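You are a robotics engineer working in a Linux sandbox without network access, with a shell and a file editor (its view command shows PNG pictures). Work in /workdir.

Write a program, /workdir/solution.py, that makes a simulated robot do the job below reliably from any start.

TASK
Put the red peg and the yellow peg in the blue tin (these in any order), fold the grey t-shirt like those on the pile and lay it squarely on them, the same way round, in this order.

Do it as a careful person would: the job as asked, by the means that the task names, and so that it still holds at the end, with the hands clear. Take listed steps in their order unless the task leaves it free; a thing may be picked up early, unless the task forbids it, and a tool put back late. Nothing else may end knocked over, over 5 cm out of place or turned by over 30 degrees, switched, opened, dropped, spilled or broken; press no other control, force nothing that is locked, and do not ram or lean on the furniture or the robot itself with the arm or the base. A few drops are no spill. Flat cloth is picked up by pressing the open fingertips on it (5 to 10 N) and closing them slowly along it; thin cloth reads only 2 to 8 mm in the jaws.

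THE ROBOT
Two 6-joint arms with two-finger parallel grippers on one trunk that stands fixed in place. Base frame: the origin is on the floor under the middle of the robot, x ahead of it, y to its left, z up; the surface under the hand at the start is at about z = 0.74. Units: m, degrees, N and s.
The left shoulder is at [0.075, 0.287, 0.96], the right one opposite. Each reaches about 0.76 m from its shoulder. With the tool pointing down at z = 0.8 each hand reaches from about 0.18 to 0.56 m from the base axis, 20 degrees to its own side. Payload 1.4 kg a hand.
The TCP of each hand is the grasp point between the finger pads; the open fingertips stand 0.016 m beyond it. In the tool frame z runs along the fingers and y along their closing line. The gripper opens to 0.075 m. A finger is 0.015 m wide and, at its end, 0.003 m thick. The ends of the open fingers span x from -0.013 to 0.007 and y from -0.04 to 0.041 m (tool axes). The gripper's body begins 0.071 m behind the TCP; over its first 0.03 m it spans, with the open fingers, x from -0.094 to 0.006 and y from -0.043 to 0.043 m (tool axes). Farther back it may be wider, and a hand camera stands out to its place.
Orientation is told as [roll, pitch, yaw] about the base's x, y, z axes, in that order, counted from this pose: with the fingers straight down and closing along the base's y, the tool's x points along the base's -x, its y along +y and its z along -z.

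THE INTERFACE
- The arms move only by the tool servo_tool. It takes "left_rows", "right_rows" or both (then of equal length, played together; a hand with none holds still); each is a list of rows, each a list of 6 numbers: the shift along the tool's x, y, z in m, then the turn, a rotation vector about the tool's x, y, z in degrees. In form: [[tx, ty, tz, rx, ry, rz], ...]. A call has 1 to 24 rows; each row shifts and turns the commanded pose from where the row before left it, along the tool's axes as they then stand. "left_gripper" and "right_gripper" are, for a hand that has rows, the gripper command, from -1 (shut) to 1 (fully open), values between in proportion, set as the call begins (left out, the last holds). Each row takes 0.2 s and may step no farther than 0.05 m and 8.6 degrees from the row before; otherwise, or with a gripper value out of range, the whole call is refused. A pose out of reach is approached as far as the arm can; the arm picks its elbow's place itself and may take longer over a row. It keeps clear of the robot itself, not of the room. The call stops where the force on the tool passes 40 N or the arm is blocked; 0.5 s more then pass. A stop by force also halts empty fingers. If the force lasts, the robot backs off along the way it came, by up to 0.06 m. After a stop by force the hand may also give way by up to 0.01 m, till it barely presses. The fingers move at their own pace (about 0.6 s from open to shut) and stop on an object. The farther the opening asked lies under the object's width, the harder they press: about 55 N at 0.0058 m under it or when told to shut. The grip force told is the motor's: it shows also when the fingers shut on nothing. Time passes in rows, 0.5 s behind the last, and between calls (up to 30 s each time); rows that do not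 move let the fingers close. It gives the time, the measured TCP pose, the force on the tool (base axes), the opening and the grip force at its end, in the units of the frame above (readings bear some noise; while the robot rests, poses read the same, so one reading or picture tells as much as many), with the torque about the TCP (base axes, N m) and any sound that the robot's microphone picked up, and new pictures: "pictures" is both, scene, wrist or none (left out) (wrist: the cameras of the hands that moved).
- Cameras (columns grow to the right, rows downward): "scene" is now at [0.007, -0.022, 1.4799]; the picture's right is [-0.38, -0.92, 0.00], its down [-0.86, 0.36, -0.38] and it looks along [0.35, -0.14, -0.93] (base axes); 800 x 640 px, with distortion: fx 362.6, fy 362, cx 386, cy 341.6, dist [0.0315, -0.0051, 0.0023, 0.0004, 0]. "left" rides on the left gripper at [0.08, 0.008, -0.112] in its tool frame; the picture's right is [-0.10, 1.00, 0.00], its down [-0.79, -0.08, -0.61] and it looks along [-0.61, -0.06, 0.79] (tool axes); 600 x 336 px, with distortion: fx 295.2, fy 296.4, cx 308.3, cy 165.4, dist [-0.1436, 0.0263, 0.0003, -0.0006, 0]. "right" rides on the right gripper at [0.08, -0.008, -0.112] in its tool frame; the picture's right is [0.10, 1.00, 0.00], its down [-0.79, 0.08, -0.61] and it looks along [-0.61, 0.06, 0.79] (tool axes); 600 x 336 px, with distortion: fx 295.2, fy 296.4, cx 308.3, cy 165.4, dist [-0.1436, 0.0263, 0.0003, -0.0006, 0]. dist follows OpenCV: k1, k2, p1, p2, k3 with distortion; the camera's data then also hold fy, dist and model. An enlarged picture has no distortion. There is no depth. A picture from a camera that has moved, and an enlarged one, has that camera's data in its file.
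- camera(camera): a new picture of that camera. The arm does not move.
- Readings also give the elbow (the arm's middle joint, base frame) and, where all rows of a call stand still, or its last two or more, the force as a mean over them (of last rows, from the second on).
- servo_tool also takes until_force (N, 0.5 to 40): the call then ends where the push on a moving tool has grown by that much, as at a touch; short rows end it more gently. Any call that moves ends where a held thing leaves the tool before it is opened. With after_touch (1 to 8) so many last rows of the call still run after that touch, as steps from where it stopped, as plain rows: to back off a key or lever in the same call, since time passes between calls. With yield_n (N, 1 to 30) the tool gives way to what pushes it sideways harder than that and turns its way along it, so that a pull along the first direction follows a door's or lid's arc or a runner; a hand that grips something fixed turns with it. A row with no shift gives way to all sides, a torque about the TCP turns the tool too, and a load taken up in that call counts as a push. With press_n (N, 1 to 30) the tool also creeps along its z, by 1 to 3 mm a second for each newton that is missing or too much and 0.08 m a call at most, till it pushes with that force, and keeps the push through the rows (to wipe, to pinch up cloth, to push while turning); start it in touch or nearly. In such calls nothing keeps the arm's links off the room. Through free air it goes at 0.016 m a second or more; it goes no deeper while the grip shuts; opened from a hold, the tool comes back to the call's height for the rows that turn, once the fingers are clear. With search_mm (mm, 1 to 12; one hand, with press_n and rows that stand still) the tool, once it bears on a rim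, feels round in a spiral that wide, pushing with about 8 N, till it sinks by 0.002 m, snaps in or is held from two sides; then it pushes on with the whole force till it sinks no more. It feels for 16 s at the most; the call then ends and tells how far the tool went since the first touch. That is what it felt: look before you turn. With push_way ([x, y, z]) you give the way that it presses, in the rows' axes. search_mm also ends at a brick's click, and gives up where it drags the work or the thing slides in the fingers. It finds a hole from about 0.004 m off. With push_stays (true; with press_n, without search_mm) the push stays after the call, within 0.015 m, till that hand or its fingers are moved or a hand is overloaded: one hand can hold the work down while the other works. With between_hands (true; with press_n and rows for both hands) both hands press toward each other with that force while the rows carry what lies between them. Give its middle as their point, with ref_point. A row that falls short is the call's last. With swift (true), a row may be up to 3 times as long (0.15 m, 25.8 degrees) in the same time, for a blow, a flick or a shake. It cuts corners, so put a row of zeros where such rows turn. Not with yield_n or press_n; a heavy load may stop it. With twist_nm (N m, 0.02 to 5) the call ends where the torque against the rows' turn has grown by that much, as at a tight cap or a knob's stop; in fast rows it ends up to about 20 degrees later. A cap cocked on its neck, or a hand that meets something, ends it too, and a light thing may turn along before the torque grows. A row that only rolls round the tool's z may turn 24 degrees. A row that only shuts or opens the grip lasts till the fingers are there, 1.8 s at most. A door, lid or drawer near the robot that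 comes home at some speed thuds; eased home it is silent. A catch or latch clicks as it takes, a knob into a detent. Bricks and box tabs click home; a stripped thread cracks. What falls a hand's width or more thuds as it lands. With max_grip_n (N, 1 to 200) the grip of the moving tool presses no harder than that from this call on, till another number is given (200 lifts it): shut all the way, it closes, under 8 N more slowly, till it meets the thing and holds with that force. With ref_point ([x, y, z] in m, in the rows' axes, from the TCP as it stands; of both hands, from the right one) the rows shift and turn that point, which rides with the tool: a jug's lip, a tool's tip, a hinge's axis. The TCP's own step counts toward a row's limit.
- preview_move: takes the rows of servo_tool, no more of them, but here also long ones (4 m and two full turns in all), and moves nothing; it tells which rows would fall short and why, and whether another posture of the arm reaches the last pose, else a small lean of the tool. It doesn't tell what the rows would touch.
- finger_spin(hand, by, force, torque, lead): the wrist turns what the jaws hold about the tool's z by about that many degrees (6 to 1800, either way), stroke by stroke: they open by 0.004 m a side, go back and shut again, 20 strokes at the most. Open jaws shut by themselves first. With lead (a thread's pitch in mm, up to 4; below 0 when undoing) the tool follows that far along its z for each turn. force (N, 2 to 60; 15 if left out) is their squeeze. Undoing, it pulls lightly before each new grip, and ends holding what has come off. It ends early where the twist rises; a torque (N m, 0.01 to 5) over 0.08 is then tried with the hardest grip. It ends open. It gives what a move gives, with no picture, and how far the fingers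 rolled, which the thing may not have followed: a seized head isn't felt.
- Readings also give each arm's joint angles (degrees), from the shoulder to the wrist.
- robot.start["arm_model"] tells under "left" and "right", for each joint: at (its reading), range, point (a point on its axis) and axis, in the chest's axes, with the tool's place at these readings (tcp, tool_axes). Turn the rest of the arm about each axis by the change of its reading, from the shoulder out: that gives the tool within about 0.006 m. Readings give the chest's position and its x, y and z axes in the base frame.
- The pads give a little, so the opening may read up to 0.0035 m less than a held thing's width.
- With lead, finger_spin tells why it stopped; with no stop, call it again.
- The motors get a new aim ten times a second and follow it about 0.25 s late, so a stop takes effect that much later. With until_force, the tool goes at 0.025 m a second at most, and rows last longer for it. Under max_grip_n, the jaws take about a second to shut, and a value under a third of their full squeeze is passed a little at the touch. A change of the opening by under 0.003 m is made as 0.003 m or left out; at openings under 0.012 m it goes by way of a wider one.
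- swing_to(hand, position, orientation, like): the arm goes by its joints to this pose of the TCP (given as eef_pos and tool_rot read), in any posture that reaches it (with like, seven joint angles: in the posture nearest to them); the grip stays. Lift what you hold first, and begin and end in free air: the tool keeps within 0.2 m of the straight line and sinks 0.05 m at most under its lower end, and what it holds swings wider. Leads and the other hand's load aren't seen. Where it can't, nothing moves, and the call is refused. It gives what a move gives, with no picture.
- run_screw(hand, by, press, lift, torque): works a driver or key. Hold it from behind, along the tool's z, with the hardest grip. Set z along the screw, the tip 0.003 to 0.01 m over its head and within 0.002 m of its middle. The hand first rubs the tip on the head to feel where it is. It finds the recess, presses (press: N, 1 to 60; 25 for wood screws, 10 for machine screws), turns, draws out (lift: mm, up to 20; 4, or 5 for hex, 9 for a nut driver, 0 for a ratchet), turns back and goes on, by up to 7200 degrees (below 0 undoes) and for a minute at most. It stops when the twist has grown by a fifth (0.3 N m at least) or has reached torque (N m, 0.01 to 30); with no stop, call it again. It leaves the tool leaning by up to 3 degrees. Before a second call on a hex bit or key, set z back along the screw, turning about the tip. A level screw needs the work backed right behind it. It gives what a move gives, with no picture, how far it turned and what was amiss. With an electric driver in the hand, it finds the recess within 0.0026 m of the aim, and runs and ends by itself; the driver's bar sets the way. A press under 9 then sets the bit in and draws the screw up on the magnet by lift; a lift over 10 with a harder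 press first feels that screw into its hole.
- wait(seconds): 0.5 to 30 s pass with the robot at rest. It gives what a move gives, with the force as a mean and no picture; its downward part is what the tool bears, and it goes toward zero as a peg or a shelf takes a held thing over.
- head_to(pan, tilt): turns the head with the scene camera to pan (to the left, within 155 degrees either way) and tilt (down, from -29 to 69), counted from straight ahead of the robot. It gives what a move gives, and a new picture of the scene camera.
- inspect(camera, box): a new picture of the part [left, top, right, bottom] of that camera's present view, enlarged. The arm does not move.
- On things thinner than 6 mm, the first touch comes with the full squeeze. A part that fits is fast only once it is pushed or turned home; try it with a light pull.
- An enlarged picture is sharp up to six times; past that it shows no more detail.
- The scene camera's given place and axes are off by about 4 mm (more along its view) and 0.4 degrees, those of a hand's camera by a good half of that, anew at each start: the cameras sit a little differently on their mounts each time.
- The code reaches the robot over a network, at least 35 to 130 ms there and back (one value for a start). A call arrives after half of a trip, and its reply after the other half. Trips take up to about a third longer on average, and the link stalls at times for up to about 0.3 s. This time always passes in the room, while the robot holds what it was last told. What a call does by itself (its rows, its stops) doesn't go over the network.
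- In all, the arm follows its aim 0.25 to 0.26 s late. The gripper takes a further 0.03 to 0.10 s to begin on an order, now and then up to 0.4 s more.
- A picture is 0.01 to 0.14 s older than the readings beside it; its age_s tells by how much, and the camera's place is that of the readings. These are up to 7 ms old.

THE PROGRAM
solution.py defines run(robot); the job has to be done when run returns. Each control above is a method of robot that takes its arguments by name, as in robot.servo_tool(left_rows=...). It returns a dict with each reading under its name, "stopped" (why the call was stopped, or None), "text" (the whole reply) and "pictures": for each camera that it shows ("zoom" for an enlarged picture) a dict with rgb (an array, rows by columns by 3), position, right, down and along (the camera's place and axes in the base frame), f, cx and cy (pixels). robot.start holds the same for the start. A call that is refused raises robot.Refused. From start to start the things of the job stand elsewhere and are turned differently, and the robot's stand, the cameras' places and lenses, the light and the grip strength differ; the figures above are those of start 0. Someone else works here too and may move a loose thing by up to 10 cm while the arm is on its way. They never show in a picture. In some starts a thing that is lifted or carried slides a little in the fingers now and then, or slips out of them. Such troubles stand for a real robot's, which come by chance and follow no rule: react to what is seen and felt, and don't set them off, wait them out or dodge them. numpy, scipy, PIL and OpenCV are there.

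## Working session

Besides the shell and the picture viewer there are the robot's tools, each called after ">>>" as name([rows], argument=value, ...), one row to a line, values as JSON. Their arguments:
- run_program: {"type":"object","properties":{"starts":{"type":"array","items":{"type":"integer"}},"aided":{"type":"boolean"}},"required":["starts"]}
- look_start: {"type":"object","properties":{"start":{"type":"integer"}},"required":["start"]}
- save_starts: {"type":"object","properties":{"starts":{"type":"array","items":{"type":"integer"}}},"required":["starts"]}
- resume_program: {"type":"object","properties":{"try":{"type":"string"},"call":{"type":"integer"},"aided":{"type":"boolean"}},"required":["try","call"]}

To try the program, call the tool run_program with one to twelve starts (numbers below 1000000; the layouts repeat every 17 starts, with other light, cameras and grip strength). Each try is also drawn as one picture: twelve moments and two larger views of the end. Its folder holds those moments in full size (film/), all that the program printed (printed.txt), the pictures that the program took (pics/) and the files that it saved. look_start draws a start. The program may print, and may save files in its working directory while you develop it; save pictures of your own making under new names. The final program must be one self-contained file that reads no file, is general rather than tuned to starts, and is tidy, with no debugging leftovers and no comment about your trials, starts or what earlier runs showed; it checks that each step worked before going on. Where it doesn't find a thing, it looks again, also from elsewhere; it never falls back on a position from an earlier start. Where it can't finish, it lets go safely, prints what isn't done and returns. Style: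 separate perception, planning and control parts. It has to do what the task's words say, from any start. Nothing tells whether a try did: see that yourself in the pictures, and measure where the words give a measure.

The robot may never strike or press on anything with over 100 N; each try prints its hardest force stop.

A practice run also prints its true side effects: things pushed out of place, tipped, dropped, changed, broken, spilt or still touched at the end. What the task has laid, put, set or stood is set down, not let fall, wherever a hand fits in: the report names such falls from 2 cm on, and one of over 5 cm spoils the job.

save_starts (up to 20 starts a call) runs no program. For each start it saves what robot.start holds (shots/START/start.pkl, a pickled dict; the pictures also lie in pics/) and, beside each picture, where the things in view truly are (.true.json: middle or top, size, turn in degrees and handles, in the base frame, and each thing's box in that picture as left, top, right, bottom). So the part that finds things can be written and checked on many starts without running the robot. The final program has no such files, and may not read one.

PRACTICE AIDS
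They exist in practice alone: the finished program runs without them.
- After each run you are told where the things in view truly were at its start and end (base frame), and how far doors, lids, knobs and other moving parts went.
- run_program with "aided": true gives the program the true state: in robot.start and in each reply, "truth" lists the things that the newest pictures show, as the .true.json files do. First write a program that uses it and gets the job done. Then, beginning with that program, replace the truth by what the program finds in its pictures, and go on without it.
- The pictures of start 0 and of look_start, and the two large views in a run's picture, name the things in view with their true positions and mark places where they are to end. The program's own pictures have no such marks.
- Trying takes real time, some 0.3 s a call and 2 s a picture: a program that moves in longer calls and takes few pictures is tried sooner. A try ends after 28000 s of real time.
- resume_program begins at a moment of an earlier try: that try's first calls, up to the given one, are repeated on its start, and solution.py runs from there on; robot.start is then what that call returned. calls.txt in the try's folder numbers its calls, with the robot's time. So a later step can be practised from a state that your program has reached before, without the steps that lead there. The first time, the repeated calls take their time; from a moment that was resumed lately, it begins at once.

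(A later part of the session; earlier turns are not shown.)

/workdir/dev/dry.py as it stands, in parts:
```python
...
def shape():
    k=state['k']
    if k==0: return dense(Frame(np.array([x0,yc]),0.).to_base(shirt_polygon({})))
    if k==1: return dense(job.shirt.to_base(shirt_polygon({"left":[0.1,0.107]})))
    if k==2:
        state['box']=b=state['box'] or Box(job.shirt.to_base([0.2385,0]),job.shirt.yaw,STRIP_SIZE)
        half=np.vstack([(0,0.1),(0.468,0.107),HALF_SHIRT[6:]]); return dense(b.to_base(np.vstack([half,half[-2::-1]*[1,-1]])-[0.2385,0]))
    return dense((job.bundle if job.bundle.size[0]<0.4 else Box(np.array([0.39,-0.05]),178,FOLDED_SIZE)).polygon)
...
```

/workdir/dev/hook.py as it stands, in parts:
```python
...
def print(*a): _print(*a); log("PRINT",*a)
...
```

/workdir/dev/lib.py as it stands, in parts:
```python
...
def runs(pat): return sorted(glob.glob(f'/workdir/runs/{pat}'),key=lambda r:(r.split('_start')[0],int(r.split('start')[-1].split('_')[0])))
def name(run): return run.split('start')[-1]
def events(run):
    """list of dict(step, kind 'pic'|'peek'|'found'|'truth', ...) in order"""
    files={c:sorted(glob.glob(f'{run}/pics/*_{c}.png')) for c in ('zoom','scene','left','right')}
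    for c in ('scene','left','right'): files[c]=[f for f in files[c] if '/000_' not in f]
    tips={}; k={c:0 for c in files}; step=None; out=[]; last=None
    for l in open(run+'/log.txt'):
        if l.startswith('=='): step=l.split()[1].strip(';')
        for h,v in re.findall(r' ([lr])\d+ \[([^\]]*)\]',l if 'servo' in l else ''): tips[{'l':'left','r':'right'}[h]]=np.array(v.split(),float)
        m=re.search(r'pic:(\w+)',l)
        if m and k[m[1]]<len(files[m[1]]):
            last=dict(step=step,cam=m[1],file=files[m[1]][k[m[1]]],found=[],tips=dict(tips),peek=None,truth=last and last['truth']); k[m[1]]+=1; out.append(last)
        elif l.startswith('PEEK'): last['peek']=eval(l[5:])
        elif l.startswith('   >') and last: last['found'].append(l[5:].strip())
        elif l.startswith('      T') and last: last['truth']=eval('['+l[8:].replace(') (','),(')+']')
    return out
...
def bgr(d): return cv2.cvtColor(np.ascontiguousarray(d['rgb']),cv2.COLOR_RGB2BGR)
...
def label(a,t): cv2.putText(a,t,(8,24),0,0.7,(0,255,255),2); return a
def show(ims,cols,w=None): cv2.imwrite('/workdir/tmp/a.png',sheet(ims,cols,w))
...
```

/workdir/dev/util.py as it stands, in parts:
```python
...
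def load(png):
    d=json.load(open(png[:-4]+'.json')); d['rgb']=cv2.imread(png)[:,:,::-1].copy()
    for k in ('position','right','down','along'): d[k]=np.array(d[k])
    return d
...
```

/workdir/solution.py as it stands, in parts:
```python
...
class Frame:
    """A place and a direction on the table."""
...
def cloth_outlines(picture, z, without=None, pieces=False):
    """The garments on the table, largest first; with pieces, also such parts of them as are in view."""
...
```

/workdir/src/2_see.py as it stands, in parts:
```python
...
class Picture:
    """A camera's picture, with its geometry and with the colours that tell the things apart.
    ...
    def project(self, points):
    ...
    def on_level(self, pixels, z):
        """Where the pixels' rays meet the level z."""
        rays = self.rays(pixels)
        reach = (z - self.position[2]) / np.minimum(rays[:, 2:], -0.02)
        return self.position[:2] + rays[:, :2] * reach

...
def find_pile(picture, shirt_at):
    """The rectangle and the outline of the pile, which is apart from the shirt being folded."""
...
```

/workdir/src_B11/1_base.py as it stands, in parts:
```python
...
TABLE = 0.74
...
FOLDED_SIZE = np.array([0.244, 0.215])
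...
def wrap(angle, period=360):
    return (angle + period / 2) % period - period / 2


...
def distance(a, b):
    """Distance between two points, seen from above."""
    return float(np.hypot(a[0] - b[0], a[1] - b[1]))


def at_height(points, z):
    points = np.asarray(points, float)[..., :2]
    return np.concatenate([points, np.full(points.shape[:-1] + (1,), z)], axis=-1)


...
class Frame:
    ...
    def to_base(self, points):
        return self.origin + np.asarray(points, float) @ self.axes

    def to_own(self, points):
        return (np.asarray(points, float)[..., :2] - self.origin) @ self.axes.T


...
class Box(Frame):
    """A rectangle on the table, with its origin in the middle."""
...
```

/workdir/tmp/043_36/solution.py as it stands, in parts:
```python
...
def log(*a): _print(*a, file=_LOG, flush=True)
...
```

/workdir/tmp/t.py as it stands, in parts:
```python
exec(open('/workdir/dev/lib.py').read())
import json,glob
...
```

>>> run_program(starts=[200,201,202,203,204,205,206,207,208,209,210,211])

```text
start 200: the program ran to its end; ended at 405 s after 234 calls; force stops 0; side effects: none; picture: runs/061_start200/film.png
truly, at the start (base frame, m): red peg middle [0.319, 0.139, 0.748], turned -24.0 degrees; peg tin top [0.698, 0.186, 0.744], turned -85.0 degrees; yellow peg middle [0.423, 0.103, 0.748], turned -78.0 degrees; grey t-shirt middle [0.494, -0.13, 0.742], its own corners (two of the hem, then the upper outer ends) [[0.234, -0.312, 0.742], [0.234, 0.052, 0.743], [0.621, 0.145, 0.743], [0.621, -0.405, 0.743]], the middle of its top edge [0.718, -0.13, 0.742], 100% lying open; hessian middle [0.382, 0.384, 0.759], its own corners [[0.364, 0.493, 0.743], [0.396, 0.396, 0.743], [0.467, 0.286, 0.743], [0.279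, 0.369, 0.743]], 35% lying open
truly, at the end (base frame, m): red peg middle [0.7, 0.206, 0.752], turned 5.0 degrees; peg tin top [0.698, 0.186, 0.744], turned -85.0 degrees; yellow peg middle [0.706, 0.172, 0.752], turned 3.0 degrees; grey t-shirt middle [0.403, -0.514, 0.792], its own corners (two of the hem, then the upper outer ends) [[0.531, -0.475, 0.793], [0.533, -0.556, 0.793], [0.404, -0.456, 0.795], [0.425, -0.558, 0.79]], the middle of its top edge [0.511, -0.515, 0.787], 29% lying open; hessian middle [0.382, 0.384, 0.759], its own corners [[0.364, 0.493, 0.743], [0.396, 0.396, 0.743], [0.467, 0.286, 0.743], [0.279, 0.369, 0.743]], 35% lying open; folded grey t-shirt middle [0.419, -0.514, 0.771], turned -91.0 degrees; short fence middle [0.58, 0.42, 0.758], turned -90.0 degrees; folded grey t-shirt middle [0.428, -0.524, 0.75], turned -94.0 degrees

start 201: the program ran to its end; ended at 385 s after 222 calls; force stops 0; side effects: none; picture: runs/061_start201/film.png
truly, at the start (base frame, m): red peg middle [0.333, 0.051, 0.748], turned -91.0 degrees; peg tin top [0.627, 0.185, 0.744], turned -80.0 degrees; yellow peg middle [0.411, 0.062, 0.748], turned -59.0 degrees; grey t-shirt middle [0.444, -0.18, 0.742], its own corners (two of the hem, then the upper outer ends) [[0.184, -0.362, 0.742], [0.184, 0.002, 0.743], [0.571, 0.095, 0.743], [0.571, -0.455, 0.743]], the middle of its top edge [0.668, -0.18, 0.742], 100% lying open; hessian middle [0.332, 0.334, 0.759], its own corners [[0.314, 0.443, 0.743], [0.346, 0.346, 0.743], [0.417, 0.236, 0.743], [0.229, 0.319, 0.743]], 35% lying open; blue tin middle [0.627, 0.185, 0.757], turned -80.0 degrees; short fence middle [0.53, 0.37, 0.758], turned -90.0 degrees; short fence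 middle [0.58, 0.37, 0.758], turned -90.0 degrees
truly, at the end (base frame, m): red peg middle [0.623, 0.208, 0.752], turned 11.0 degrees; peg tin top [0.627, 0.185, 0.744], turned -80.0 degrees; yellow peg middle [0.637, 0.178, 0.752], turned 14.0 degrees; grey t-shirt middle [0.318, -0.555, 0.792], its own corners (two of the hem, then the upper outer ends) [[0.445, -0.478, 0.787], [0.459, -0.56, 0.792], [0.309, -0.52, 0.794], [0.304, -0.581, 0.787]], the middle of its top edge [0.419, -0.538, 0.787], 30% lying open; hessian middle [0.332, 0.334, 0.759], its own corners [[0.314, 0.443, 0.743], [0.346, 0.346, 0.743], [0.417, 0.236, 0.743], [0.229, 0.319, 0.743]], 35% lying open; folded grey t-shirt middle [0.33, -0.564, 0.771], turned -76.0 degrees; folded grey t-shirt middle [0.344, -0.562, 0.75], turned -78.0 degrees; short fence middle [0.53, 0.37, 0.758], turned -90.0 degrees; long fence middle [0.495, 0.635, 0.759], turned -90.0 degrees; short fence middle [0.58, 0.37, 0.758], turned -90.0 degrees; long fence middle [0.545, 0.635, 0.758], turned -90.0 degrees

start 202: the program ran to its end; ended at 381 s after 226 calls; force stops 0; side effects: none; picture: runs/061_start202/film.png
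truly, at the start (base frame, m): red peg middle [0.365, 0.068, 0.748], turned -105.0 degrees; yellow peg middle [0.456, 0.092, 0.748], turned -76.0 degrees; grey t-shirt middle [0.494, -0.18, 0.742], its own corners (two of the hem, then the upper outer ends) [[0.234, -0.362, 0.742], [0.234, 0.002, 0.743], [0.621, 0.095, 0.743], [0.621, -0.455, 0.743]], the middle of its top edge [0.718, -0.18, 0.742], 100% lying open; hessian middle [0.382, 0.334, 0.759], its own corners [[0.364, 0.443, 0.743], [0.396, 0.346, 0.743], [0.467, 0.236, 0.743], [0.279, 0.319, 0.743]], 35% lying open; short fence middle [0.58, 0.37, 0.758], turned -90.0 degrees; blue tin middle [0.695, 0.151, 0.757], turned -92.0 degrees
truly, at the end (base frame, m): red peg middle [0.7, 0.167, 0.752], turned -2.0 degrees; peg tin top [0.697, 0.15, 0.744], turned -92.0 degrees; yellow peg middle [0.697, 0.134, 0.752], turned -2.0 degrees; grey t-shirt middle [0.385, -0.567, 0.792], its own corners (two of the hem, then the upper outer ends) [[0.516, -0.521, 0.795], [0.514, -0.607, 0.793], [0.384, -0.521, 0.803], [0.397, -0.595, 0.786]], the middle of its top edge [0.491, -0.56, 0.787], 27% lying open; hessian middle [0.382, 0.334, 0.759], its own corners [[0.364, 0.443, 0.743], [0.396, 0.346, 0.743], [0.467, 0.236, 0.743], [0.279, 0.319, 0.743]], 35% lying open; folded grey t-shirt middle [0.401, -0.567, 0.771], turned -90.0 degrees; folded grey t-shirt middle [0.411, -0.575, 0.75], turned -92.0 degrees; short fence middle [0.58, 0.37, 0.758], turned -90.0 degrees; long fence middle [0.545, 0.635, 0.759], turned -90.0 degrees

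start 203: the program ran to its end; ended at 427 s after 260 calls; force stops 0; side effects: none; picture: runs/061_start203/film.png
truly, at the start (base frame, m): red peg middle [0.305, 0.068, 0.748], turned -100.0 degrees; peg tin top [0.618, 0.17, 0.744], turned -74.0 degrees; yellow peg middle [0.429, 0.077, 0.748], turned -94.0 degrees; grey t-shirt middle [0.444, -0.18, 0.742], its own corners (two of the hem, then the upper outer ends) [[0.184, -0.362, 0.742], [0.184, 0.002, 0.743], [0.571, 0.095, 0.743], [0.571, -0.455, 0.743]], the middle of its top edge [0.668, -0.18, 0.742], 100% lying open; hessian middle [0.332, 0.334, 0.759], its own corners [[0.314, 0.443, 0.743], [0.346, 0.346, 0.743], [0.417, 0.236, 0.743], [0.229, 0.319, 0.743]], 35% lying open; long fence middle [0.495, 0.635, 0.759], turned -90.0 degrees; short fence middle [0.53, 0.37, 0.758], turned -90.0 degrees; long fence middle [0.545, 0.635, 0.758], turned -90.0 degrees; short fence middle [0.58, 0.37, 0.758], turned -90.0 degrees; casting frame leaflet middle [0.734, 0.555, 0.873], turned -90.0 degrees
truly, at the end (base frame, m): red peg middle [0.609, 0.181, 0.752], turned 15.0 degrees; peg tin top [0.619, 0.169, 0.744], turned -73.0 degrees; yellow peg middle [0.623, 0.162, 0.752], turned 15.0 degrees; grey t-shirt middle [0.365, -0.569, 0.794], its own corners (two of the hem, then the upper outer ends) [[0.485, -0.521, 0.789], [0.493, -0.593, 0.792], [0.356, -0.573, 0.786], [0.352, -0.512, 0.791]], the middle of its top edge [0.466, -0.556, 0.787], 29% lying open; hessian middle [0.332, 0.334, 0.759], its own corners [[0.314, 0.443, 0.743], [0.346, 0.346, 0.743], [0.417, 0.236, 0.743], [0.229, 0.319, 0.743]], 35% lying open; short fence middle [0.53, 0.37, 0.758], turned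 -90.0 degrees; folded grey t-shirt middle [0.383, -0.576, 0.771], turned -83.0 degrees; folded grey t-shirt middle [0.397, -0.578, 0.75], turned -86.0 degrees; long fence middle [0.495, 0.635, 0.759], turned -90.0 degrees; short fence middle [0.58, 0.37, 0.758], turned -90.0 degrees; long fence middle [0.545, 0.635, 0.758], turned -90.0 degrees

start 204: the program ran to its end; ended at 396 s after 236 calls; force stops 0; side effects: none; picture: runs/061_start204/film.png
truly, at the start (base frame, m): red peg middle [0.343, 0.074, 0.748], turned -112.0 degrees; peg tin top [0.628, 0.171, 0.744], turned -102.0 degrees; yellow peg middle [0.43, 0.079, 0.748], turned -90.0 degrees; grey t-shirt middle [0.444, -0.18, 0.742], its own corners (two of the hem, then the upper outer ends) [[0.184, -0.362, 0.742], [0.184, 0.002, 0.743], [0.571, 0.095, 0.743], [0.571, -0.455, 0.743]], the middle of its top edge [0.668, -0.18, 0.742], 100% lying open; hessian middle [0.332, 0.334, 0.759], its own corners [[0.314, 0.443, 0.743], [0.346, 0.346, 0.743], [0.417, 0.236, 0.743], [0.229, 0.319, 0.743]], 35% lying open; short fence middle [0.53, 0.37, 0.758], turned -90.0 degrees; long fence middle [0.495, 0.635, 0.759], turned -90.0 degrees; short fence middle [0.58, 0.37, 0.758], turned -90.0 degrees; long fence middle [0.545, 0.635, 0.758], turned -90.0 degrees
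truly, at the end (base frame, m): red peg middle [0.631, 0.192, 0.752], turned -9.0 degrees; peg tin top [0.628, 0.171, 0.744], turned -102.0 degrees; yellow peg middle [0.626, 0.159, 0.752], turned -12.0 degrees; grey t-shirt middle [0.308, -0.536, 0.792], its own corners (two of the hem, then the upper outer ends) [[0.436, -0.485, 0.789], [0.438, -0.571, 0.793], [0.308, -0.485, 0.797], [0.31, -0.582, 0.79]], the middle of its top edge [0.415, -0.538, 0.787], 29% lying open; hessian middle [0.332, 0.334, 0.759], its own corners [[0.314, 0.443, 0.743], [0.346, 0.346, 0.743], [0.417, 0.236, 0.743], [0.229, 0.319, 0.743]], 35% lying open; folded grey t-shirt middle [0.317, -0.538, 0.771], turned -91.0 degrees; folded grey t-shirt middle [0.326, -0.547, 0.75], turned -93.0 degrees; short fence middle [0.53, 0.37, 0.758], turned -90.0 degrees; long fence middle [0.495, 0.635, 0.759], turned -90.0 degrees; short fence middle [0.58, 0.37, 0.758], turned -90.0 degrees; long fence middle [0.545, 0.635, 0.758], turned -90.0 degrees

start 205: the program ran to its end; ended at 382 s after 241 calls; force stops 0; side effects: none; picture: runs/061_start205/film.png
truly, at the start (base frame, m): red peg middle [0.329, 0.105, 0.748], turned 145.0 degrees; peg tin top [0.618, 0.217, 0.744], turned -102.0 degrees; yellow peg middle [0.476, 0.113, 0.748], turned -65.0 degrees; grey t-shirt middle [0.494, -0.13, 0.742], its own corners (two of the hem, then the upper outer ends) [[0.234, -0.312, 0.742], [0.234, 0.052, 0.743], [0.621, 0.145, 0.743], [0.621, -0.405, 0.743]], the middle of its top edge [0.718, -0.13, 0.742], 100% lying open; hessian middle [0.382, 0.384, 0.759], its own corners [[0.364, 0.493, 0.743], [0.396, 0.396, 0.743], [0.467, 0.286, 0.743], [0.279, 0.369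, 0.743]], 35% lying open; blue tin middle [0.618, 0.217, 0.757], turned -102.0 degrees; folded grey t-shirt middle [0.389, -0.505, 0.771], turned -81.0 degrees
truly, at the end (base frame, m): red peg middle [0.616, 0.233, 0.752], turned 169.0 degrees; peg tin top [0.62, 0.222, 0.744], turned -103.0 degrees; yellow peg middle [0.609, 0.202, 0.752], turned -15.0 degrees; grey t-shirt middle [0.375, -0.498, 0.793], its own corners (two of the hem, then the upper outer ends) [[0.496, -0.439, 0.796], [0.504, -0.518, 0.794], [0.365, -0.457, 0.798], [0.391, -0.535, 0.79]], the middle of its top edge [0.48, -0.486, 0.787], 28% lying open; hessian middle [0.382, 0.384, 0.759], its own corners [[0.364, 0.493, 0.743], [0.396, 0.396, 0.743], [0.467, 0.286, 0.743], [0.279, 0.369, 0.743]], 35% lying open; folded grey t-shirt middle [0.389, -0.505, 0.771], turned -81.0 degrees; folded grey t-shirt middle [0.403, -0.504, 0.75], turned -83.0 degrees; short fence middle [0.58, 0.42, 0.758], turned -90.0 degrees

start 206: the program ran to its end; ended at 403 s after 237 calls; force stops 0; side effects: none; picture: runs/061_start206/film.png
truly, at the start (base frame, m): red peg middle [0.373, 0.106, 0.748], turned -114.0 degrees; peg tin top [0.744, 0.129, 0.744], turned -102.0 degrees; yellow peg middle [0.466, 0.129, 0.748], turned -73.0 degrees; grey t-shirt middle [0.494, -0.13, 0.742], its own corners (two of the hem, then the upper outer ends) [[0.234, -0.312, 0.742], [0.234, 0.052, 0.743], [0.621, 0.145, 0.743], [0.621, -0.405, 0.743]], the middle of its top edge [0.718, -0.13, 0.742], 100% lying open; hessian middle [0.382, 0.384, 0.759], its own corners [[0.364, 0.493, 0.743], [0.396, 0.396, 0.743], [0.467, 0.286, 0.743], [0.279, 0.369, 0.743]], 35% lying open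; short fence middle [0.58, 0.42, 0.758], turned -90.0 degrees
truly, at the end (base frame, m): red peg middle [0.749, 0.151, 0.752], turned 3.0 degrees; peg tin top [0.742, 0.129, 0.744], turned -102.0 degrees; yellow peg middle [0.745, 0.12, 0.752], turned -15.0 degrees; grey t-shirt middle [0.39, -0.49, 0.792], its own corners (two of the hem, then the upper outer ends) [[0.528, -0.456, 0.794], [0.531, -0.535, 0.792], [0.377, -0.443, 0.796], [0.406, -0.529, 0.789]], the middle of its top edge [0.488, -0.501, 0.787], 30% lying open; hessian middle [0.382, 0.384, 0.759], its own corners [[0.364, 0.493, 0.743], [0.396, 0.396, 0.743], [0.467, 0.286, 0.743], [0.279, 0.369, 0.743]], 35% lying open; folded grey t-shirt middle [0.404, -0.501, 0.771], turned -93.0 degrees; folded grey t-shirt middle [0.413, -0.512, 0.75], turned -96.0 degrees; short fence middle [0.58, 0.42, 0.758], turned -90.0 degrees

start 207: the program ran to its end; ended at 404 s after 245 calls; force stops 0; side effects: none; picture: runs/061_start207/film.png
truly, at the start (base frame, m): red peg middle [0.313, 0.151, 0.748], turned -85.0 degrees; peg tin top [0.655, 0.287, 0.744], turned -95.0 degrees; yellow peg middle [0.406, 0.149, 0.748], turned -92.0 degrees; grey t-shirt middle [0.444, -0.08, 0.742], its own corners (two of the hem, then the upper outer ends) [[0.184, -0.262, 0.742], [0.184, 0.102, 0.743], [0.571, 0.195, 0.743], [0.571, -0.355, 0.743]], the middle of its top edge [0.668, -0.08, 0.742], 100% lying open; hessian middle [0.332, 0.434, 0.759], its own corners [[0.314, 0.543, 0.743], [0.346, 0.446, 0.743], [0.417, 0.336, 0.743], [0.229, 0.419, 0.743]], 35% lying open; folded grey t-shirt middle [0.34, -0.455, 0.771], turned -88.0 degrees; folded grey t-shirt middle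 [0.349, -0.461, 0.75], turned -91.0 degrees; short fence middle [0.53, 0.47, 0.758], turned -90.0 degrees
truly, at the end (base frame, m): red peg middle [0.652, 0.305, 0.752], turned -2.0 degrees; peg tin top [0.655, 0.287, 0.744], turned -95.0 degrees; yellow peg middle [0.653, 0.275, 0.752], turned -2.0 degrees; grey t-shirt middle [0.327, -0.443, 0.793], its own corners (two of the hem, then the upper outer ends) [[0.462, -0.391, 0.794], [0.458, -0.48, 0.795], [0.308, -0.433, 0.788], [0.34, -0.413, 0.787]], the middle of its top edge [0.428, -0.436, 0.787], 29% lying open; hessian middle [0.332, 0.434, 0.759], its own corners [[0.314, 0.543, 0.743], [0.346, 0.446, 0.743], [0.417, 0.336, 0.743], [0.229, 0.419, 0.743]], 35% lying open; folded grey t-shirt middle [0.34, -0.455, 0.771], turned -88.0 degrees; folded grey t-shirt middle [0.349, -0.461, 0.75], turned -91.0 degrees; short fence middle [0.53, 0.47, 0.758], turned -90.0 degrees; short fence middle [0.58, 0.47, 0.758], turned -90.0 degrees

start 208: the program ran to its end; ended at 385 s after 234 calls; force stops 0; side effects: none; picture: runs/061_start208/film.png
truly, at the start (base frame, m): red peg middle [0.332, 0.068, 0.748], turned -30.0 degrees; peg tin top [0.622, 0.171, 0.744], turned -95.0 degrees; yellow peg middle [0.44, 0.09, 0.748], turned -89.0 degrees; grey t-shirt middle [0.444, -0.18, 0.742], its own corners (two of the hem, then the upper outer ends) [[0.184, -0.362, 0.742], [0.184, 0.002, 0.743], [0.571, 0.095, 0.743], [0.571, -0.455, 0.743]], the middle of its top edge [0.668, -0.18, 0.742], 100% lying open; hessian middle [0.332, 0.334, 0.759], its own corners [[0.314, 0.443, 0.743], [0.346, 0.346, 0.743], [0.417, 0.236, 0.743], [0.229, 0.319, 0.743]], 35% lying open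; short fence middle [0.53, 0.37, 0.758], turned -90.0 degrees; long fence middle [0.495, 0.635, 0.759], turned -90.0 degrees; short fence middle [0.58, 0.37, 0.758], turned -90.0 degrees; long fence middle [0.545, 0.635, 0.758], turned -90.0 degrees
truly, at the end (base frame, m): red peg middle [0.619, 0.184, 0.752], turned -4.0 degrees; peg tin top [0.623, 0.17, 0.744], turned -94.0 degrees; yellow peg middle [0.619, 0.155, 0.752], turned -4.0 degrees; grey t-shirt middle [0.368, -0.581, 0.792], its own corners (two of the hem, then the upper outer ends) [[0.503, -0.538, 0.791], [0.497, -0.625, 0.794], [0.372, -0.527, 0.797], [0.382, -0.628, 0.79]], the middle of its top edge [0.471, -0.587, 0.787], 28% lying open; hessian middle [0.332, 0.334, 0.759], its own corners [[0.314, 0.443, 0.743], [0.346, 0.346, 0.743], [0.417, 0.236, 0.743], [0.229, 0.319, 0.743]], 35% lying open; short fence middle [0.53, 0.37, 0.758], turned -90.0 degrees; folded grey t-shirt middle [0.384, -0.571, 0.771], turned -89.0 degrees; folded grey t-shirt middle [0.393, -0.578, 0.75], turned -92.0 degrees; long fence middle [0.495, 0.635, 0.759], turned -90.0 degrees; short fence middle [0.58, 0.37, 0.758], turned -90.0 degrees; long fence middle [0.545, 0.635, 0.758], turned -90.0 degrees

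start 209: the program ran to its end; ended at 380 s after 224 calls; force stops 0; side effects: none; picture: runs/061_start209/film.png
truly, at the start (base frame, m): red peg middle [0.237, 0.036, 0.748], turned -25.0 degrees; peg tin top [0.586, 0.18, 0.744], turned -97.0 degrees; yellow peg middle [0.376, 0.063, 0.748], turned -90.0 degrees; grey t-shirt middle [0.444, -0.18, 0.742], its own corners (two of the hem, then the upper outer ends) [[0.184, -0.362, 0.742], [0.184, 0.002, 0.743], [0.571, 0.095, 0.743], [0.571, -0.455, 0.743]], the middle of its top edge [0.668, -0.18, 0.742], 100% lying open; hessian middle [0.332, 0.334, 0.759], its own corners [[0.314, 0.443, 0.743], [0.346, 0.346, 0.743], [0.417, 0.236, 0.743], [0.229, 0.319, 0.743]], 35% lying open; blue tin middle [0.586, 0.18, 0.757], turned -97.0 degrees; short fence middle [0.53, 0.37, 0.758], turned -90.0 degrees; short fence middle [0.58, 0.37, 0.758], turned -90.0 degrees
truly, at the end (base frame, m): red peg middle [0.583, 0.204, 0.752], turned -5.0 degrees; peg tin top [0.586, 0.18, 0.744], turned -97.0 degrees; yellow peg middle [0.582, 0.169, 0.752], turned -7.0 degrees; grey t-shirt middle [0.383, -0.575, 0.793], its own corners (two of the hem, then the upper outer ends) [[0.518, -0.536, 0.788], [0.513, -0.626, 0.799], [0.388, -0.529, 0.804], [0.393, -0.525, 0.79]], the middle of its top edge [0.485, -0.579, 0.788], 29% lying open; hessian middle [0.332, 0.334, 0.759], its own corners [[0.314, 0.443, 0.743], [0.346, 0.346, 0.743], [0.417, 0.236, 0.743], [0.229, 0.319, 0.743]], 35% lying open; folded grey t-shirt middle [0.39, -0.578, 0.771], turned -89.0 degrees; short fence middle [0.53, 0.37, 0.758], turned -90.0 degrees; folded grey t-shirt middle [0.4, -0.586, 0.75], turned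 -92.0 degrees; long fence middle [0.495, 0.635, 0.759], turned -90.0 degrees; short fence middle [0.58, 0.37, 0.758], turned -90.0 degrees; long fence middle [0.545, 0.635, 0.758], turned -90.0 degrees

start 210: the program ran to its end; ended at 449 s after 266 calls; force stops 0; side effects: none; picture: runs/061_start210/film.png
truly, at the start (base frame, m): red peg middle [0.344, 0.055, 0.748], turned -80.0 degrees; peg tin top [0.644, 0.169, 0.744], turned -77.0 degrees; yellow peg middle [0.417, 0.078, 0.748], turned -73.0 degrees; grey t-shirt middle [0.444, -0.18, 0.742], its own corners (two of the hem, then the upper outer ends) [[0.184, -0.362, 0.742], [0.184, 0.002, 0.743], [0.571, 0.095, 0.743], [0.571, -0.455, 0.743]], the middle of its top edge [0.668, -0.18, 0.742], 100% lying open; hessian middle [0.332, 0.334, 0.759], its own corners [[0.314, 0.443, 0.743], [0.346, 0.346, 0.743], [0.417, 0.236, 0.743], [0.229, 0.319, 0.743]], 35% lying open; short fence middle [0.53, 0.37, 0.758], turned -90.0 degrees; blue tin middle [0.644, 0.169, 0.757], turned -77.0 degrees; short fence middle [0.58, 0.37, 0.758], turned -90.0 degrees
truly, at the end (base frame, m): red peg middle [0.632, 0.184, 0.752], turned 16.0 degrees; peg tin top [0.644, 0.169, 0.744], turned -76.0 degrees; yellow peg middle [0.643, 0.158, 0.752], turned 15.0 degrees; grey t-shirt middle [0.295, -0.549, 0.793], its own corners (two of the hem, then the upper outer ends) [[0.435, -0.536, 0.793], [0.416, -0.62, 0.794], [0.289, -0.513, 0.801], [0.291, -0.535, 0.788]], the middle of its top edge [0.401, -0.575, 0.787], 28% lying open; hessian middle [0.332, 0.334, 0.759], its own corners [[0.314, 0.443, 0.743], [0.346, 0.346, 0.743], [0.417, 0.236, 0.743], [0.229, 0.319, 0.743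]], 35% lying open; folded grey t-shirt middle [0.33, -0.547, 0.771], turned -104.0 degrees; folded grey t-shirt middle [0.338, -0.56, 0.75], turned -107.0 degrees; short fence middle [0.53, 0.37, 0.758], turned -90.0 degrees; long fence middle [0.495, 0.635, 0.759], turned -90.0 degrees; short fence middle [0.58, 0.37, 0.758], turned -90.0 degrees; long fence middle [0.545, 0.635, 0.758], turned -90.0 degrees
While trying to put the red peg in the tin: stopped in row 7 (left hand): the held thing left the tool; the commanded pose is now the measured one.

start 211: the program ran to its end; ended at 437 s after 253 calls; force stops 0; side effects: none; picture: runs/061_start211/film.png
truly, at the start (base frame, m): red peg middle [0.335, 0.014, 0.748], turned -121.0 degrees; peg tin top [0.688, 0.079, 0.744], turned -115.0 degrees; yellow peg middle [0.402, 0.022, 0.748], turned -86.0 degrees; grey t-shirt middle [0.444, -0.23, 0.742], its own corners (two of the hem, then the upper outer ends) [[0.184, -0.412, 0.742], [0.184, -0.048, 0.743], [0.571, 0.045, 0.743], [0.571, -0.505, 0.743]], the middle of its top edge [0.668, -0.23, 0.742], 100% lying open; hessian middle [0.332, 0.284, 0.759], its own corners [[0.314, 0.393, 0.743], [0.346, 0.296, 0.743], [0.417, 0.186, 0.743], [0.229, 0.269, 0.743]], 35% lying open; short fence middle [0.53, 0.32, 0.758], turned -90.0 degrees; short fence middle [0.58, 0.32, 0.758], turned -90.0 degrees; blue tin middle [0.688, 0.079, 0.757], turned -115.0 degrees; folded grey t-shirt middle [0.359, -0.607, 0.771], turned -99.0 degrees
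truly, at the end (base frame, m): red peg middle [0.694, 0.095, 0.752], turned -24.0 degrees; peg tin top [0.688, 0.079, 0.744], turned -115.0 degrees; yellow peg middle [0.677, 0.066, 0.752], turned -24.0 degrees; grey t-shirt middle [0.348, -0.609, 0.794], its own corners (two of the hem, then the upper outer ends) [[0.475, -0.596, 0.797], [0.46, -0.671, 0.796], [0.335, -0.587, 0.791], [0.346, -0.638, 0.788]], the middle of its top edge [0.453, -0.629, 0.787], 28% lying open; hessian middle [0.333, 0.284, 0.759], its own corners [[0.316, 0.395, 0.743], [0.346, 0.296, 0.743], [0.417, 0.184, 0.743], [0.229, 0.269, 0.743]], 34% lying open; folded grey t-shirt middle [0.359, -0.607, 0.771], turned -99.0 degrees; folded grey t-shirt middle [0.367, -0.623, 0.75], turned -101.0 degrees; long fence middle [0.495, 0.585, 0.759], turned -90.0 degrees; short fence middle [0.53, 0.32, 0.758], turned -90.0 degrees; long fence middle [0.545, 0.585, 0.758], turned -90.0 degrees; short fence middle [0.58, 0.32, 0.758], turned -90.0 degrees
```

```bash
cd /workdir; cat dev/stages.py | head -40; cat dev/util.py | head -40; python - <<'E'
import json,glob
for s in range(17):
    got=None
    for f in glob.glob(f'/workdir/shots/*/pics/*.true.json'):
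        n=int(f.split('/')[3])
        if n%17!=s: continue
        T=json.load(open(f)); T=T if isinstance(T,list) else T.get('things',T)
        for t in T:
            if t['name']=='folded grey t-shirt' and t['centre'][2]>0.76: got=t
    print(s,got and (got['centre'],got['yaw'],got.get('size')))
E
```

```text
import sys,re; sys.path.insert(0,'/workdir/dev')
from util import *
# usage: stages.py runpattern half res  step:index ...   (pictures of the shirt, centred on what was found)
pat,half,res=sys.argv[1],float(sys.argv[2]),float(sys.argv[3]); want=[w.split(':') for w in sys.argv[4:] if ':' in w]
cols=[int(w) for w in sys.argv[4:] if ':' not in w]
ims=[]
for run in sorted(glob.glob(f'/workdir/runs/{pat}'),key=lambda r:int(r.split('start')[-1].split('_')[0])):
    files=sorted(glob.glob(run+'/pics/*zoom.png')); L=open(run+'/log.txt').read().split('\n')
    shots={}; k=0; step=None; pile=None
    for n,l in enumerate(L):
        if l.startswith('=='):
            step=l.split()[1].strip(';'); m=re.search(r'pile=Box\(\[\s*(\S+)\s+(\S+?)\s*\],(\S+?),',l); pile=m and [float(x) for x in m.groups()]
        if 'pic:zoom' in l:
            nxt=' '.join(x for x in L[n+1:n+5] if x.startswith('   >'))
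            m=re.search(r'> (find_\w+|fit_box): \(?(?:Box|Frame)\(\[\s*(\S+)\s+(\S+?)\s*\],([-\d.]+)',nxt)
            if step=='end' and pile: c=pile[:2]
            elif 'find_pile' in nxt: c=None
            elif m: c=[float(m[2])+(0.24 if 'shirt' in m[1] else 0.1 if 'hem' in m[1] else 0),float(m[3])]
            elif step=='end': c=[0.45,-0.06]
            else: c=None
            if c and k<len(files): shots.setdefault(step,[]).append((files[k],c,pile))
            k+=1
    for s,i in want:
        try: f,c,pile=shots[s][int(i)]
        except (KeyError,IndexError): ims.append(np.zeros((10,10,3),np.uint8)); continue
        hx,hy=half,min(half,0.2)
        z=0.79 if s=='end' and pile else 0.748
        im=top(load(f),z,(c[0]-hx,c[0]+hx),(c[1]-hy,c[1]+hy),res=res)
        im=np.uint8(np.clip(im*(235./max(np.percentile(im,99.3),1)),0,255))
        if s=='end' and pile:
            a=np.radians(pile[2]); R=np.array([[np.cos(a),np.sin(a)],[-np.sin(a),np.cos(a)]])
            P=np.array([(1,1),(1,-1),(-1,-1),(-1,1)])*[0.122,0.1075]@R
            cv2.polylines(im,[np.int32(np.c_[(hy-P[:,1])/res,(hx-P[:,0])/res])],True,(0,0,255),1)
        cv2.putText(im,f"{run.split('start')[-1]} {s}:{i}",(25,32),0,0.6,(0,255,255),1); ims.append(im)
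cv2.imwrite('/workdir/tmp/a.png',sheet(ims,cols[0] if cols else len(want)))
import numpy as np, cv2, pickle, json, glob
def load(png):
    d=json.load(open(png[:-4]+'.json')); d['rgb']=cv2.imread(png)[:,:,::-1].copy()
    for k in ('position','right','down','along'): d[k]=np.array(d[k])
    return d
def project(p,P):
    P=np.asarray(P,float)-p['position']
    x=P@p['right']; y=P@p['down']; z=P@p['along']
    z=np.where(z>1e-3,z,np.nan)
    x=x/z;y=y/z
    k1,k2,p1,p2,k3=p.get('dist',[0]*5) if p.get('dist') is not None else [0]*5
    r2=x*x+y*y; g=1+k1*r2+k2*r2*r2+k3*r2**3
    xd=x*g+2*p1*x*y+p2*(r2+2*x*x); yd=y*g+p1*(r2+2*y*y)+2*p2*x*y
    u=p['f']*xd+p['cx']; v=p.get('fy',p['f'])*yd+p['cy']
    bad=r2>3
    return np.stack([np.where(bad,np.nan,u),np.where(bad,np.nan,v)],-1)
def ray(p,uv):
    K=np.array([[p['f'],0,p['cx']],[0,p.get('fy',p['f']),p['cy']],[0,0,1.]])
    n=cv2.undistortPoints(np.array(uv,float).reshape(-1,1,2),K,np.array(p.get('dist',[0]*5),float)).reshape(-1,2)
    return n[:,:1]*p['right']+n[:,1:]*p['down']+p['along']
def onplane(p,uv,z):
    d=ray(p,uv); return p['position']+d*((z-p['position'][2])/d[:,2:3])
def top(p,z=0.743,x=(0.1,0.85),y=(-0.8,0.35),res=0.00125,grid=True):
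    xs=np.arange(x[1],x[0],-res); ys=np.arange(y[1],y[0],-res)
    Y,X=np.meshgrid(ys,xs)
    uv=np.nan_to_num(project(p,np.stack([X,Y,X*0+z],-1)),nan=-10).astype(np.float32)
    im=cv2.remap(p['rgb'],uv[...,0],uv[...,1],cv2.INTER_LINEAR)[:,:,::-1].copy()
    if grid:
        for gx in np.arange(np.ceil(x[0]*10)/10,x[1],0.1):
            r=int(round((x[1]-gx)/res)); cv2.putText(im,'%.1f'%gx,(0,r),0,0.4,(0,255,255),1)
            for gy in np.arange(np.ceil(y[0]*10)/10,y[1],0.1):
                c=int(round((y[1]-gy)/res)); cv2.drawMarker(im,(c,r),(0,255,255),0,5,1)
        for gy in np.arange(np.ceil(y[0]*10)/10,y[1],0.1):
            c=int(round((y[1]-gy)/res)); cv2.putText(im,'%.1f'%gy,(c-12,10),0,0.4,(0,255,255),1)
    return im
def sheet(ims,cols,w=None):
    if w: ims=[cv2.resize(i,(w,int(i.shape[0]*w/i.shape[1])),interpolation=cv2.INTER_AREA) for i in ims]
    H=max(i.shape[0] for i in ims); W=max(i.shape[1] for i in ims)
    rows=(len(ims)+cols-1)//cols
    o=np.zeros((rows*H,cols*W,3),np.uint8)
0 ([0.317, -0.538, 0.771], -91.0, [0.215, 0.244, 0.021])
1 None
2 ([0.404, -0.501, 0.771], -93.0, [0.215, 0.244, 0.021])
3 None
4 ([0.384, -0.571, 0.771], -89.0, [0.215, 0.244, 0.021])
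5 ([0.39, -0.578, 0.771], -89.0, [0.215, 0.244, 0.021])
6 None
7 ([0.359, -0.607, 0.771], -99.0, [0.215, 0.244, 0.021])
8 None
9 ([0.304, -0.494, 0.771], -85.0, [0.215, 0.244, 0.021])
10 ([0.322, -0.505, 0.771], -80.0, [0.215, 0.244, 0.021])
11 None
12 None
13 None
14 ([0.33, -0.564, 0.771], -76.0, [0.215, 0.244, 0.021])
15 None
16 None
```

View /workdir/runs/061_start210/film.png

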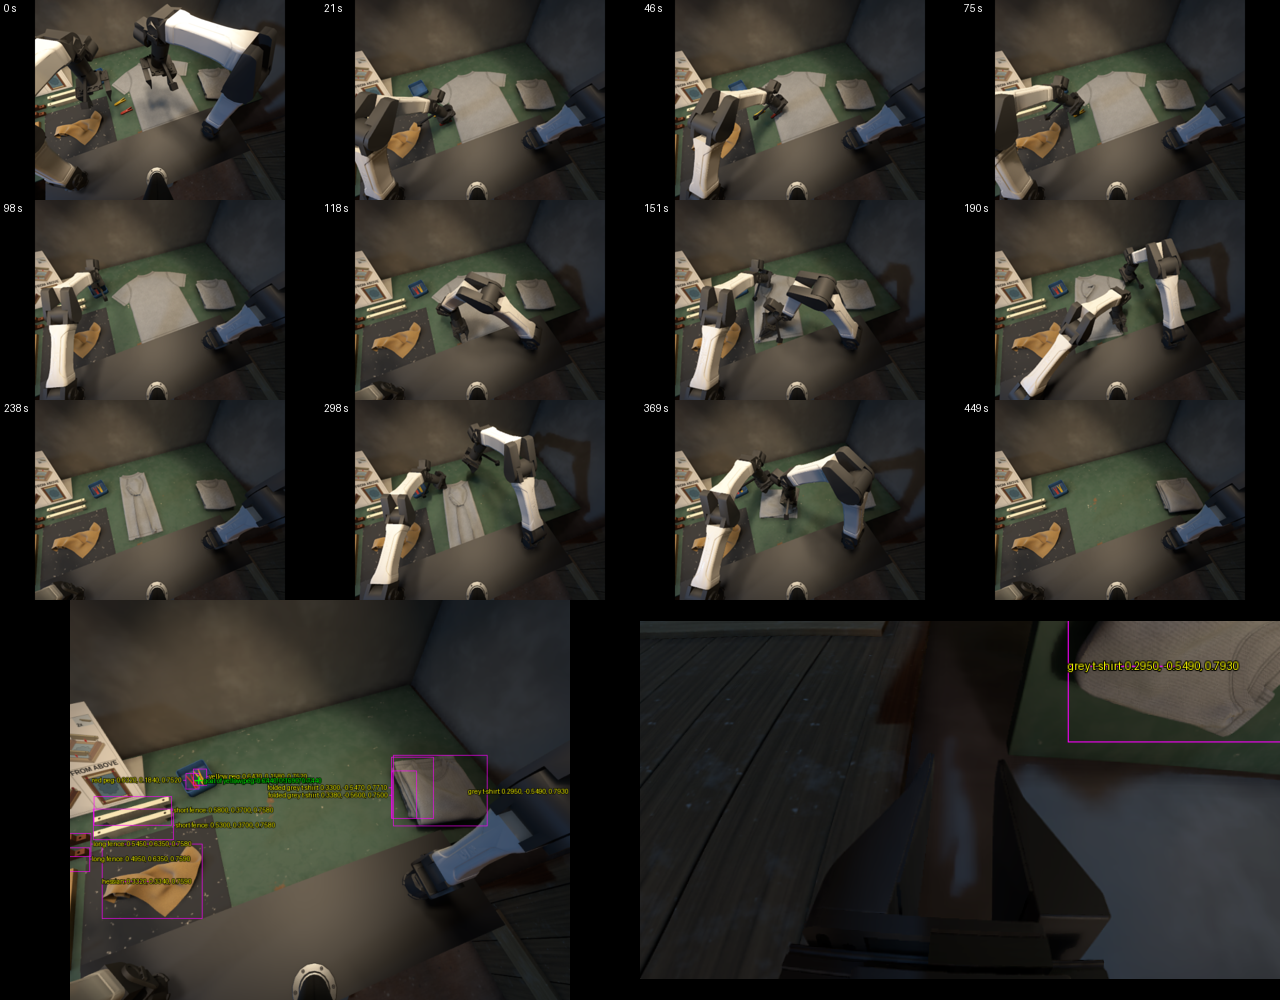

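```bash
cd /workdir; cat > dev/ends.py <<'E'
# top views of the end, in the frame of the pile as the same camera saw it before; no dev log needed
exec(open('/workdir/dev/lib.py').read())
PILES={0:(.317,-.538,-91),1:(.389,-.505,-81),2:(.404,-.501,-93),3:(.34,-.455,-88),4:(.384,-.571,-89),5:(.39,-.578,-89),6:(.33,-.547,-104),7:(.359,-.607,-99),8:(.411,-.484,-96),9:(.304,-.494,-85),10:(.322,-.505,-80),11:(.38,-.502,-96),12:(.341,-.513,-79),13:(.419,-.514,-91),14:(.33,-.564,-76),15:(.401,-.567,-90),16:(.383,-.576,-83)}
ims=[]; res=0.00095; half=0.16
for r in [r for p in sys.argv[1:] for r in runs(p)]:
    x,y,yaw=PILES[int(name(r))%17]; true=Box(np.array([x,y]),yaw+90,FOLDED_SIZE)
    files=sorted(glob.glob(r+'/pics/*zoom.png')); pile=None
    for f in files[::-1][1:]:
        p=Picture(load(f))
        if distance(p.on_level(np.array(p.shape[::-1])/2,TABLE)[0],true.origin)<0.1:
            got=find_pile(p,np.array([0.45,-0.06]))
            if got and distance(got[0].origin,true.origin)<0.04: pile=got[0]; break
    if pile is None: pile=true; print(name(r),'pile not seen')
    d=load(files[-1]); p=Picture(d)
    g=np.arange(half,-half,-res); V_,U_=np.meshgrid(g,g)
    uv=np.float32(p.project(at_height(pile.to_base(np.stack([U_,V_],-1)),0.79)))
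    im=cv2.remap(bgr(d),uv[...,0],uv[...,1],cv2.INTER_LINEAR)
    im=np.uint8(np.clip(im*(235./max(np.percentile(im,99.3),1)),0,255))
    for m,c in ((0,(0,0,255)),(0.025,(255,128,0))):
        a,b=(FOLDED_SIZE/2+m); cv2.rectangle(im,(int((half-b)/res),int((half-a)/res)),(int((half+b)/res),int((half+a)/res)),c,1)
    cv2.line(im,(int(half/res),0),(int(half/res),30),(0,0,255),1)
    ims.append(label(im,name(r)))
    print(name(r),'pile seen-true',np.round(true.to_own(pile.origin)*1000),round(wrap(pile.yaw-true.yaw),1),'|',open(r+'/printed.txt').read()[:300].replace('\n',' / '))
show(ims,4)
E
python dev/ends.py '061_start*'
```

```text
200 pile seen-true [ 4. -6.] -1.5 | 
201 pile seen-true [7. 8.] -2.3 | 
202 pile seen-true [ 4. -6.] -1.6 | 
203 pile seen-true [-6. 14.] -1.9 | 
204 pile seen-true [9. 6.] -1.3 | 
205 pile seen-true [-3.  4.] -1.6 | 
206 pile seen-true [10. -6.] -1.6 | 
207 pile seen-true [6. 2.] -2.2 | 
208 pile seen-true [6. 7.] -1.9 | 
209 pile seen-true [ 5. -4.] -2.3 | 
210 pile seen-true [  2. -12.] -1.2 | While trying to put the red peg in the tin: stopped in row 7 (left hand): the held thing left the tool; the commanded pose is now the measured one. / 
211 pile seen-true [-7. -5.] -1.1 | 
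```

View /workdir/tmp/a.png

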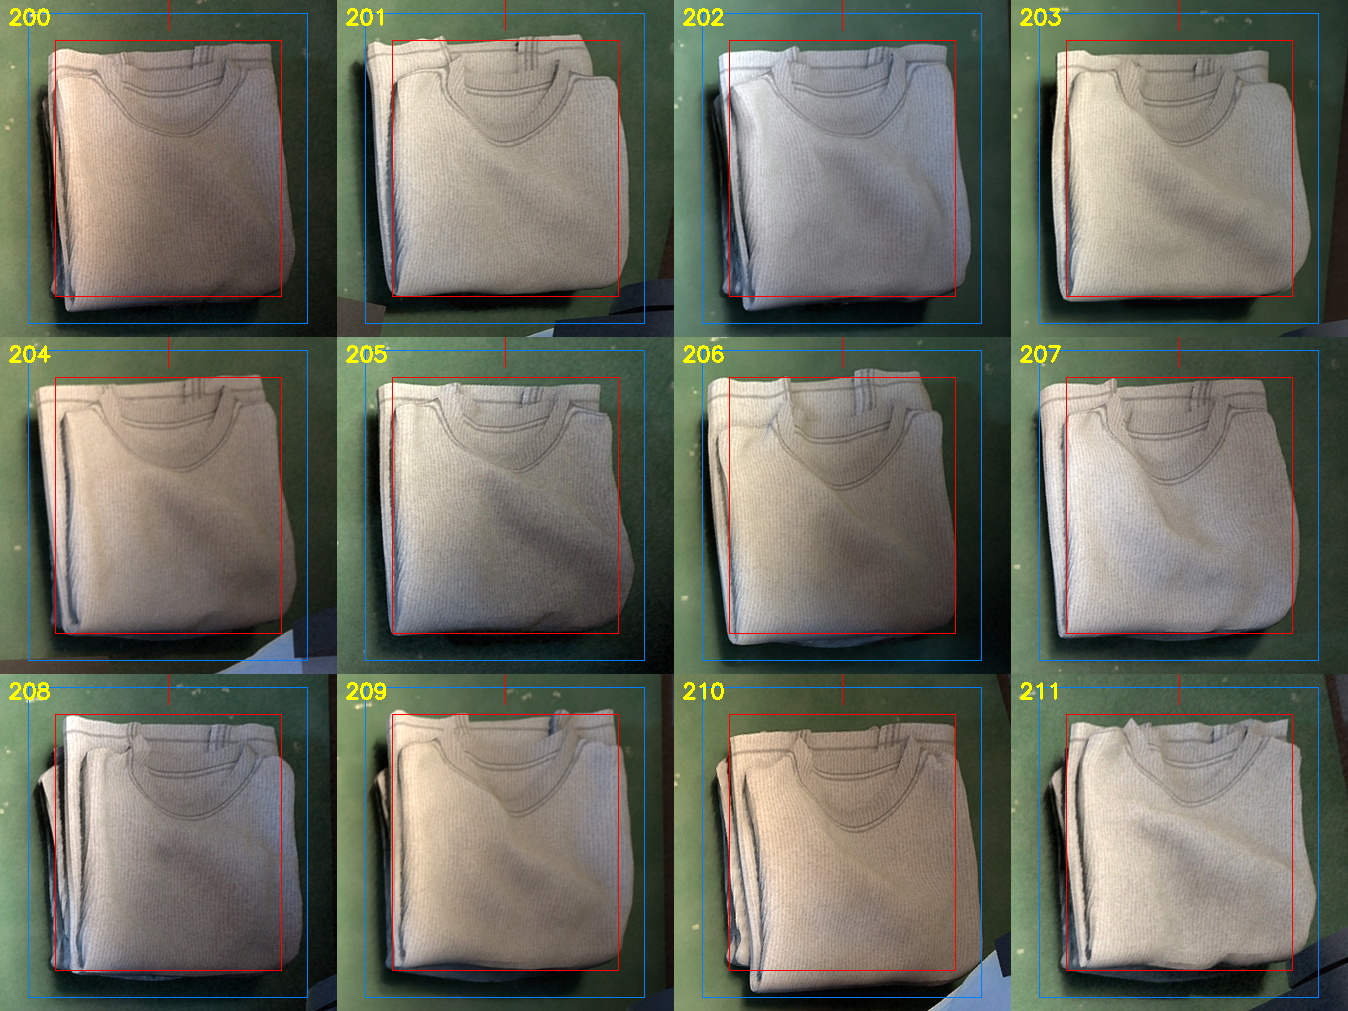

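```bash
cd /workdir; cp solution.py tmp/solution_061.py; cp -r src src_B12; cat > dev/enddata.py <<'E'
exec(open('/workdir/dev/lib.py').read())
import pickle
data=[]
for pat in ('04[0-9]_start*','05[0-7]_start*'):
  for run in runs(pat):
    try: L=open(run+'/log.txt').read().split('\n')
    except Exception: continue
    T=[l for l in L if l.startswith('      T')]; E=[l for l in L if l.startswith('== end')]
    if not T or not E or not any(l.startswith('== 7') for l in L): continue
    last=eval('['+T[-1][8:].replace(') (','),(')+']')
    sh=[t for t in last if t[0]=='grey t-shirt']; top=[t for t in last if t[0]!='grey t-shirt' and t[1] and t[1][2]>0.76]
    if not sh or not top or not sh[0][4]: continue
    sh,top=sh[0],top[0]; F=Frame(np.array(top[1][:2]),top[2]+90)
    if np.abs(F.to_own(sh[5])).max()>0.06: continue
    m=re.search(r'pile=Box\(\[\s*(\S+)\s+(\S+?)\s*\],(\S+?),',E[-1]); pile=Box(np.array([float(m[1]),float(m[2])]),float(m[3]),FOLDED_SIZE)
    b=[l for l in L if 'fit_box' in l][-1]; size=np.array(re.findall(r'\[([^\]]*)\]',b)[-1].split(),float)
    f=sorted(glob.glob(run+'/pics/*zoom.png'))[-1]; p=Picture(load(f))
    outs=[o for o in cloth_outlines(p,0.79) if distance(o.middle,pile.origin)<0.1]
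    if not outs: print(run,'no outline'); continue
    data.append(dict(run=run.split('/')[-1],file=f,pile=(pile.origin,pile.yaw),true=(F.origin,F.yaw),size=size,C=F.to_own(sh[4]),mid=F.to_own(sh[5]),neck=F.to_own(sh[2]),edge=pile.to_own(outs[0].edge),contour=pile.to_own(outs[0].contour)))
pickle.dump(data,open('/workdir/tmp/enddata.pkl','wb')); print(len(data),[len(d['C']) for d in data][:20])
E
python dev/enddata.py; cat > tmp/t.py <<'E'
import pickle,numpy as np
np.set_printoptions(precision=2,suppress=True,linewidth=200)
D=pickle.load(open('/workdir/tmp/enddata.pkl','rb'))
X=[];Y=[]
for d in D:
    u,v=d['contour'].T*1000; C=d['C']*1000
    m=lambda a:np.percentile(a,70)
    X.append([m(u[(abs(v)<85)&(u>0)])-122,m(-u[(abs(v)<85)&(u<0)])-122,m(v[(abs(u)<95)&(v>0)])-107.5,m(-v[(abs(u)<95)&(v<0)])-107.5,*(d['size']*1000-[244,215])])
    Y.append([C[:,0].max()-122,-122-C[:,0].min(),C[:,1].max()-107.5,-107.5-C[:,1].min()])
X=np.array(X);Y=np.array(Y)
print('true F N L R mean',Y.mean(0),'std',Y.std(0),'max',np.abs(Y).max(0),'n>20',(np.abs(Y).max(1)>20).sum(),'n>25',(np.abs(Y).max(1)>25).sum(),len(Y))
cu=(Y[:,0]-Y[:,1])/2; cv=(Y[:,2]-Y[:,3])/2
print('centre',cu.mean(),cu.std(),cv.mean(),cv.std(),'size',(Y[:,0]+Y[:,1]).mean(),(Y[:,0]+Y[:,1]).std(),(Y[:,2]+Y[:,3]).mean(),(Y[:,2]+Y[:,3]).std())
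print('meas',X.mean(0),X.std(0))
for nm,y,cols in (('u',cu,[0,1]),('u',cu,[0,1,4]),('v',cv,[2,3]),('v',cv,[2,3,5]),('v',cv,[3,5])):
    A=np.c_[X[:,cols],np.ones(len(X))]; c=np.linalg.lstsq(A,y,rcond=None)[0]; r=y-A@c; print(nm,cols,c,'res',r.std().round(1),np.abs(r).max().round(1))
E
python tmp/t.py
```

```text
Traceback (most recent call last):
  File "/workdir/dev/enddata.py", line 16, in <module>
    b=[l for l in L if 'fit_box' in l][-1]; size=np.array(re.findall(r'\[([^\]]*)\]',b)[-1].split(),float)
      ~~~~~~~~~~~~~~~~~~~~~~~~~~~~~~~~^^^^
IndexError: list index out of range
Traceback (most recent call last):
  File "/workdir/tmp/t.py", line 3, in <module>
    D=pickle.load(open('/workdir/tmp/enddata.pkl','rb'))
                  ~~~~^^^^^^^^^^^^^^^^^^^^^^^^^^^^^^^^^
FileNotFoundError: [Errno 2] No such file or directory: '/workdir/tmp/enddata.pkl'
```

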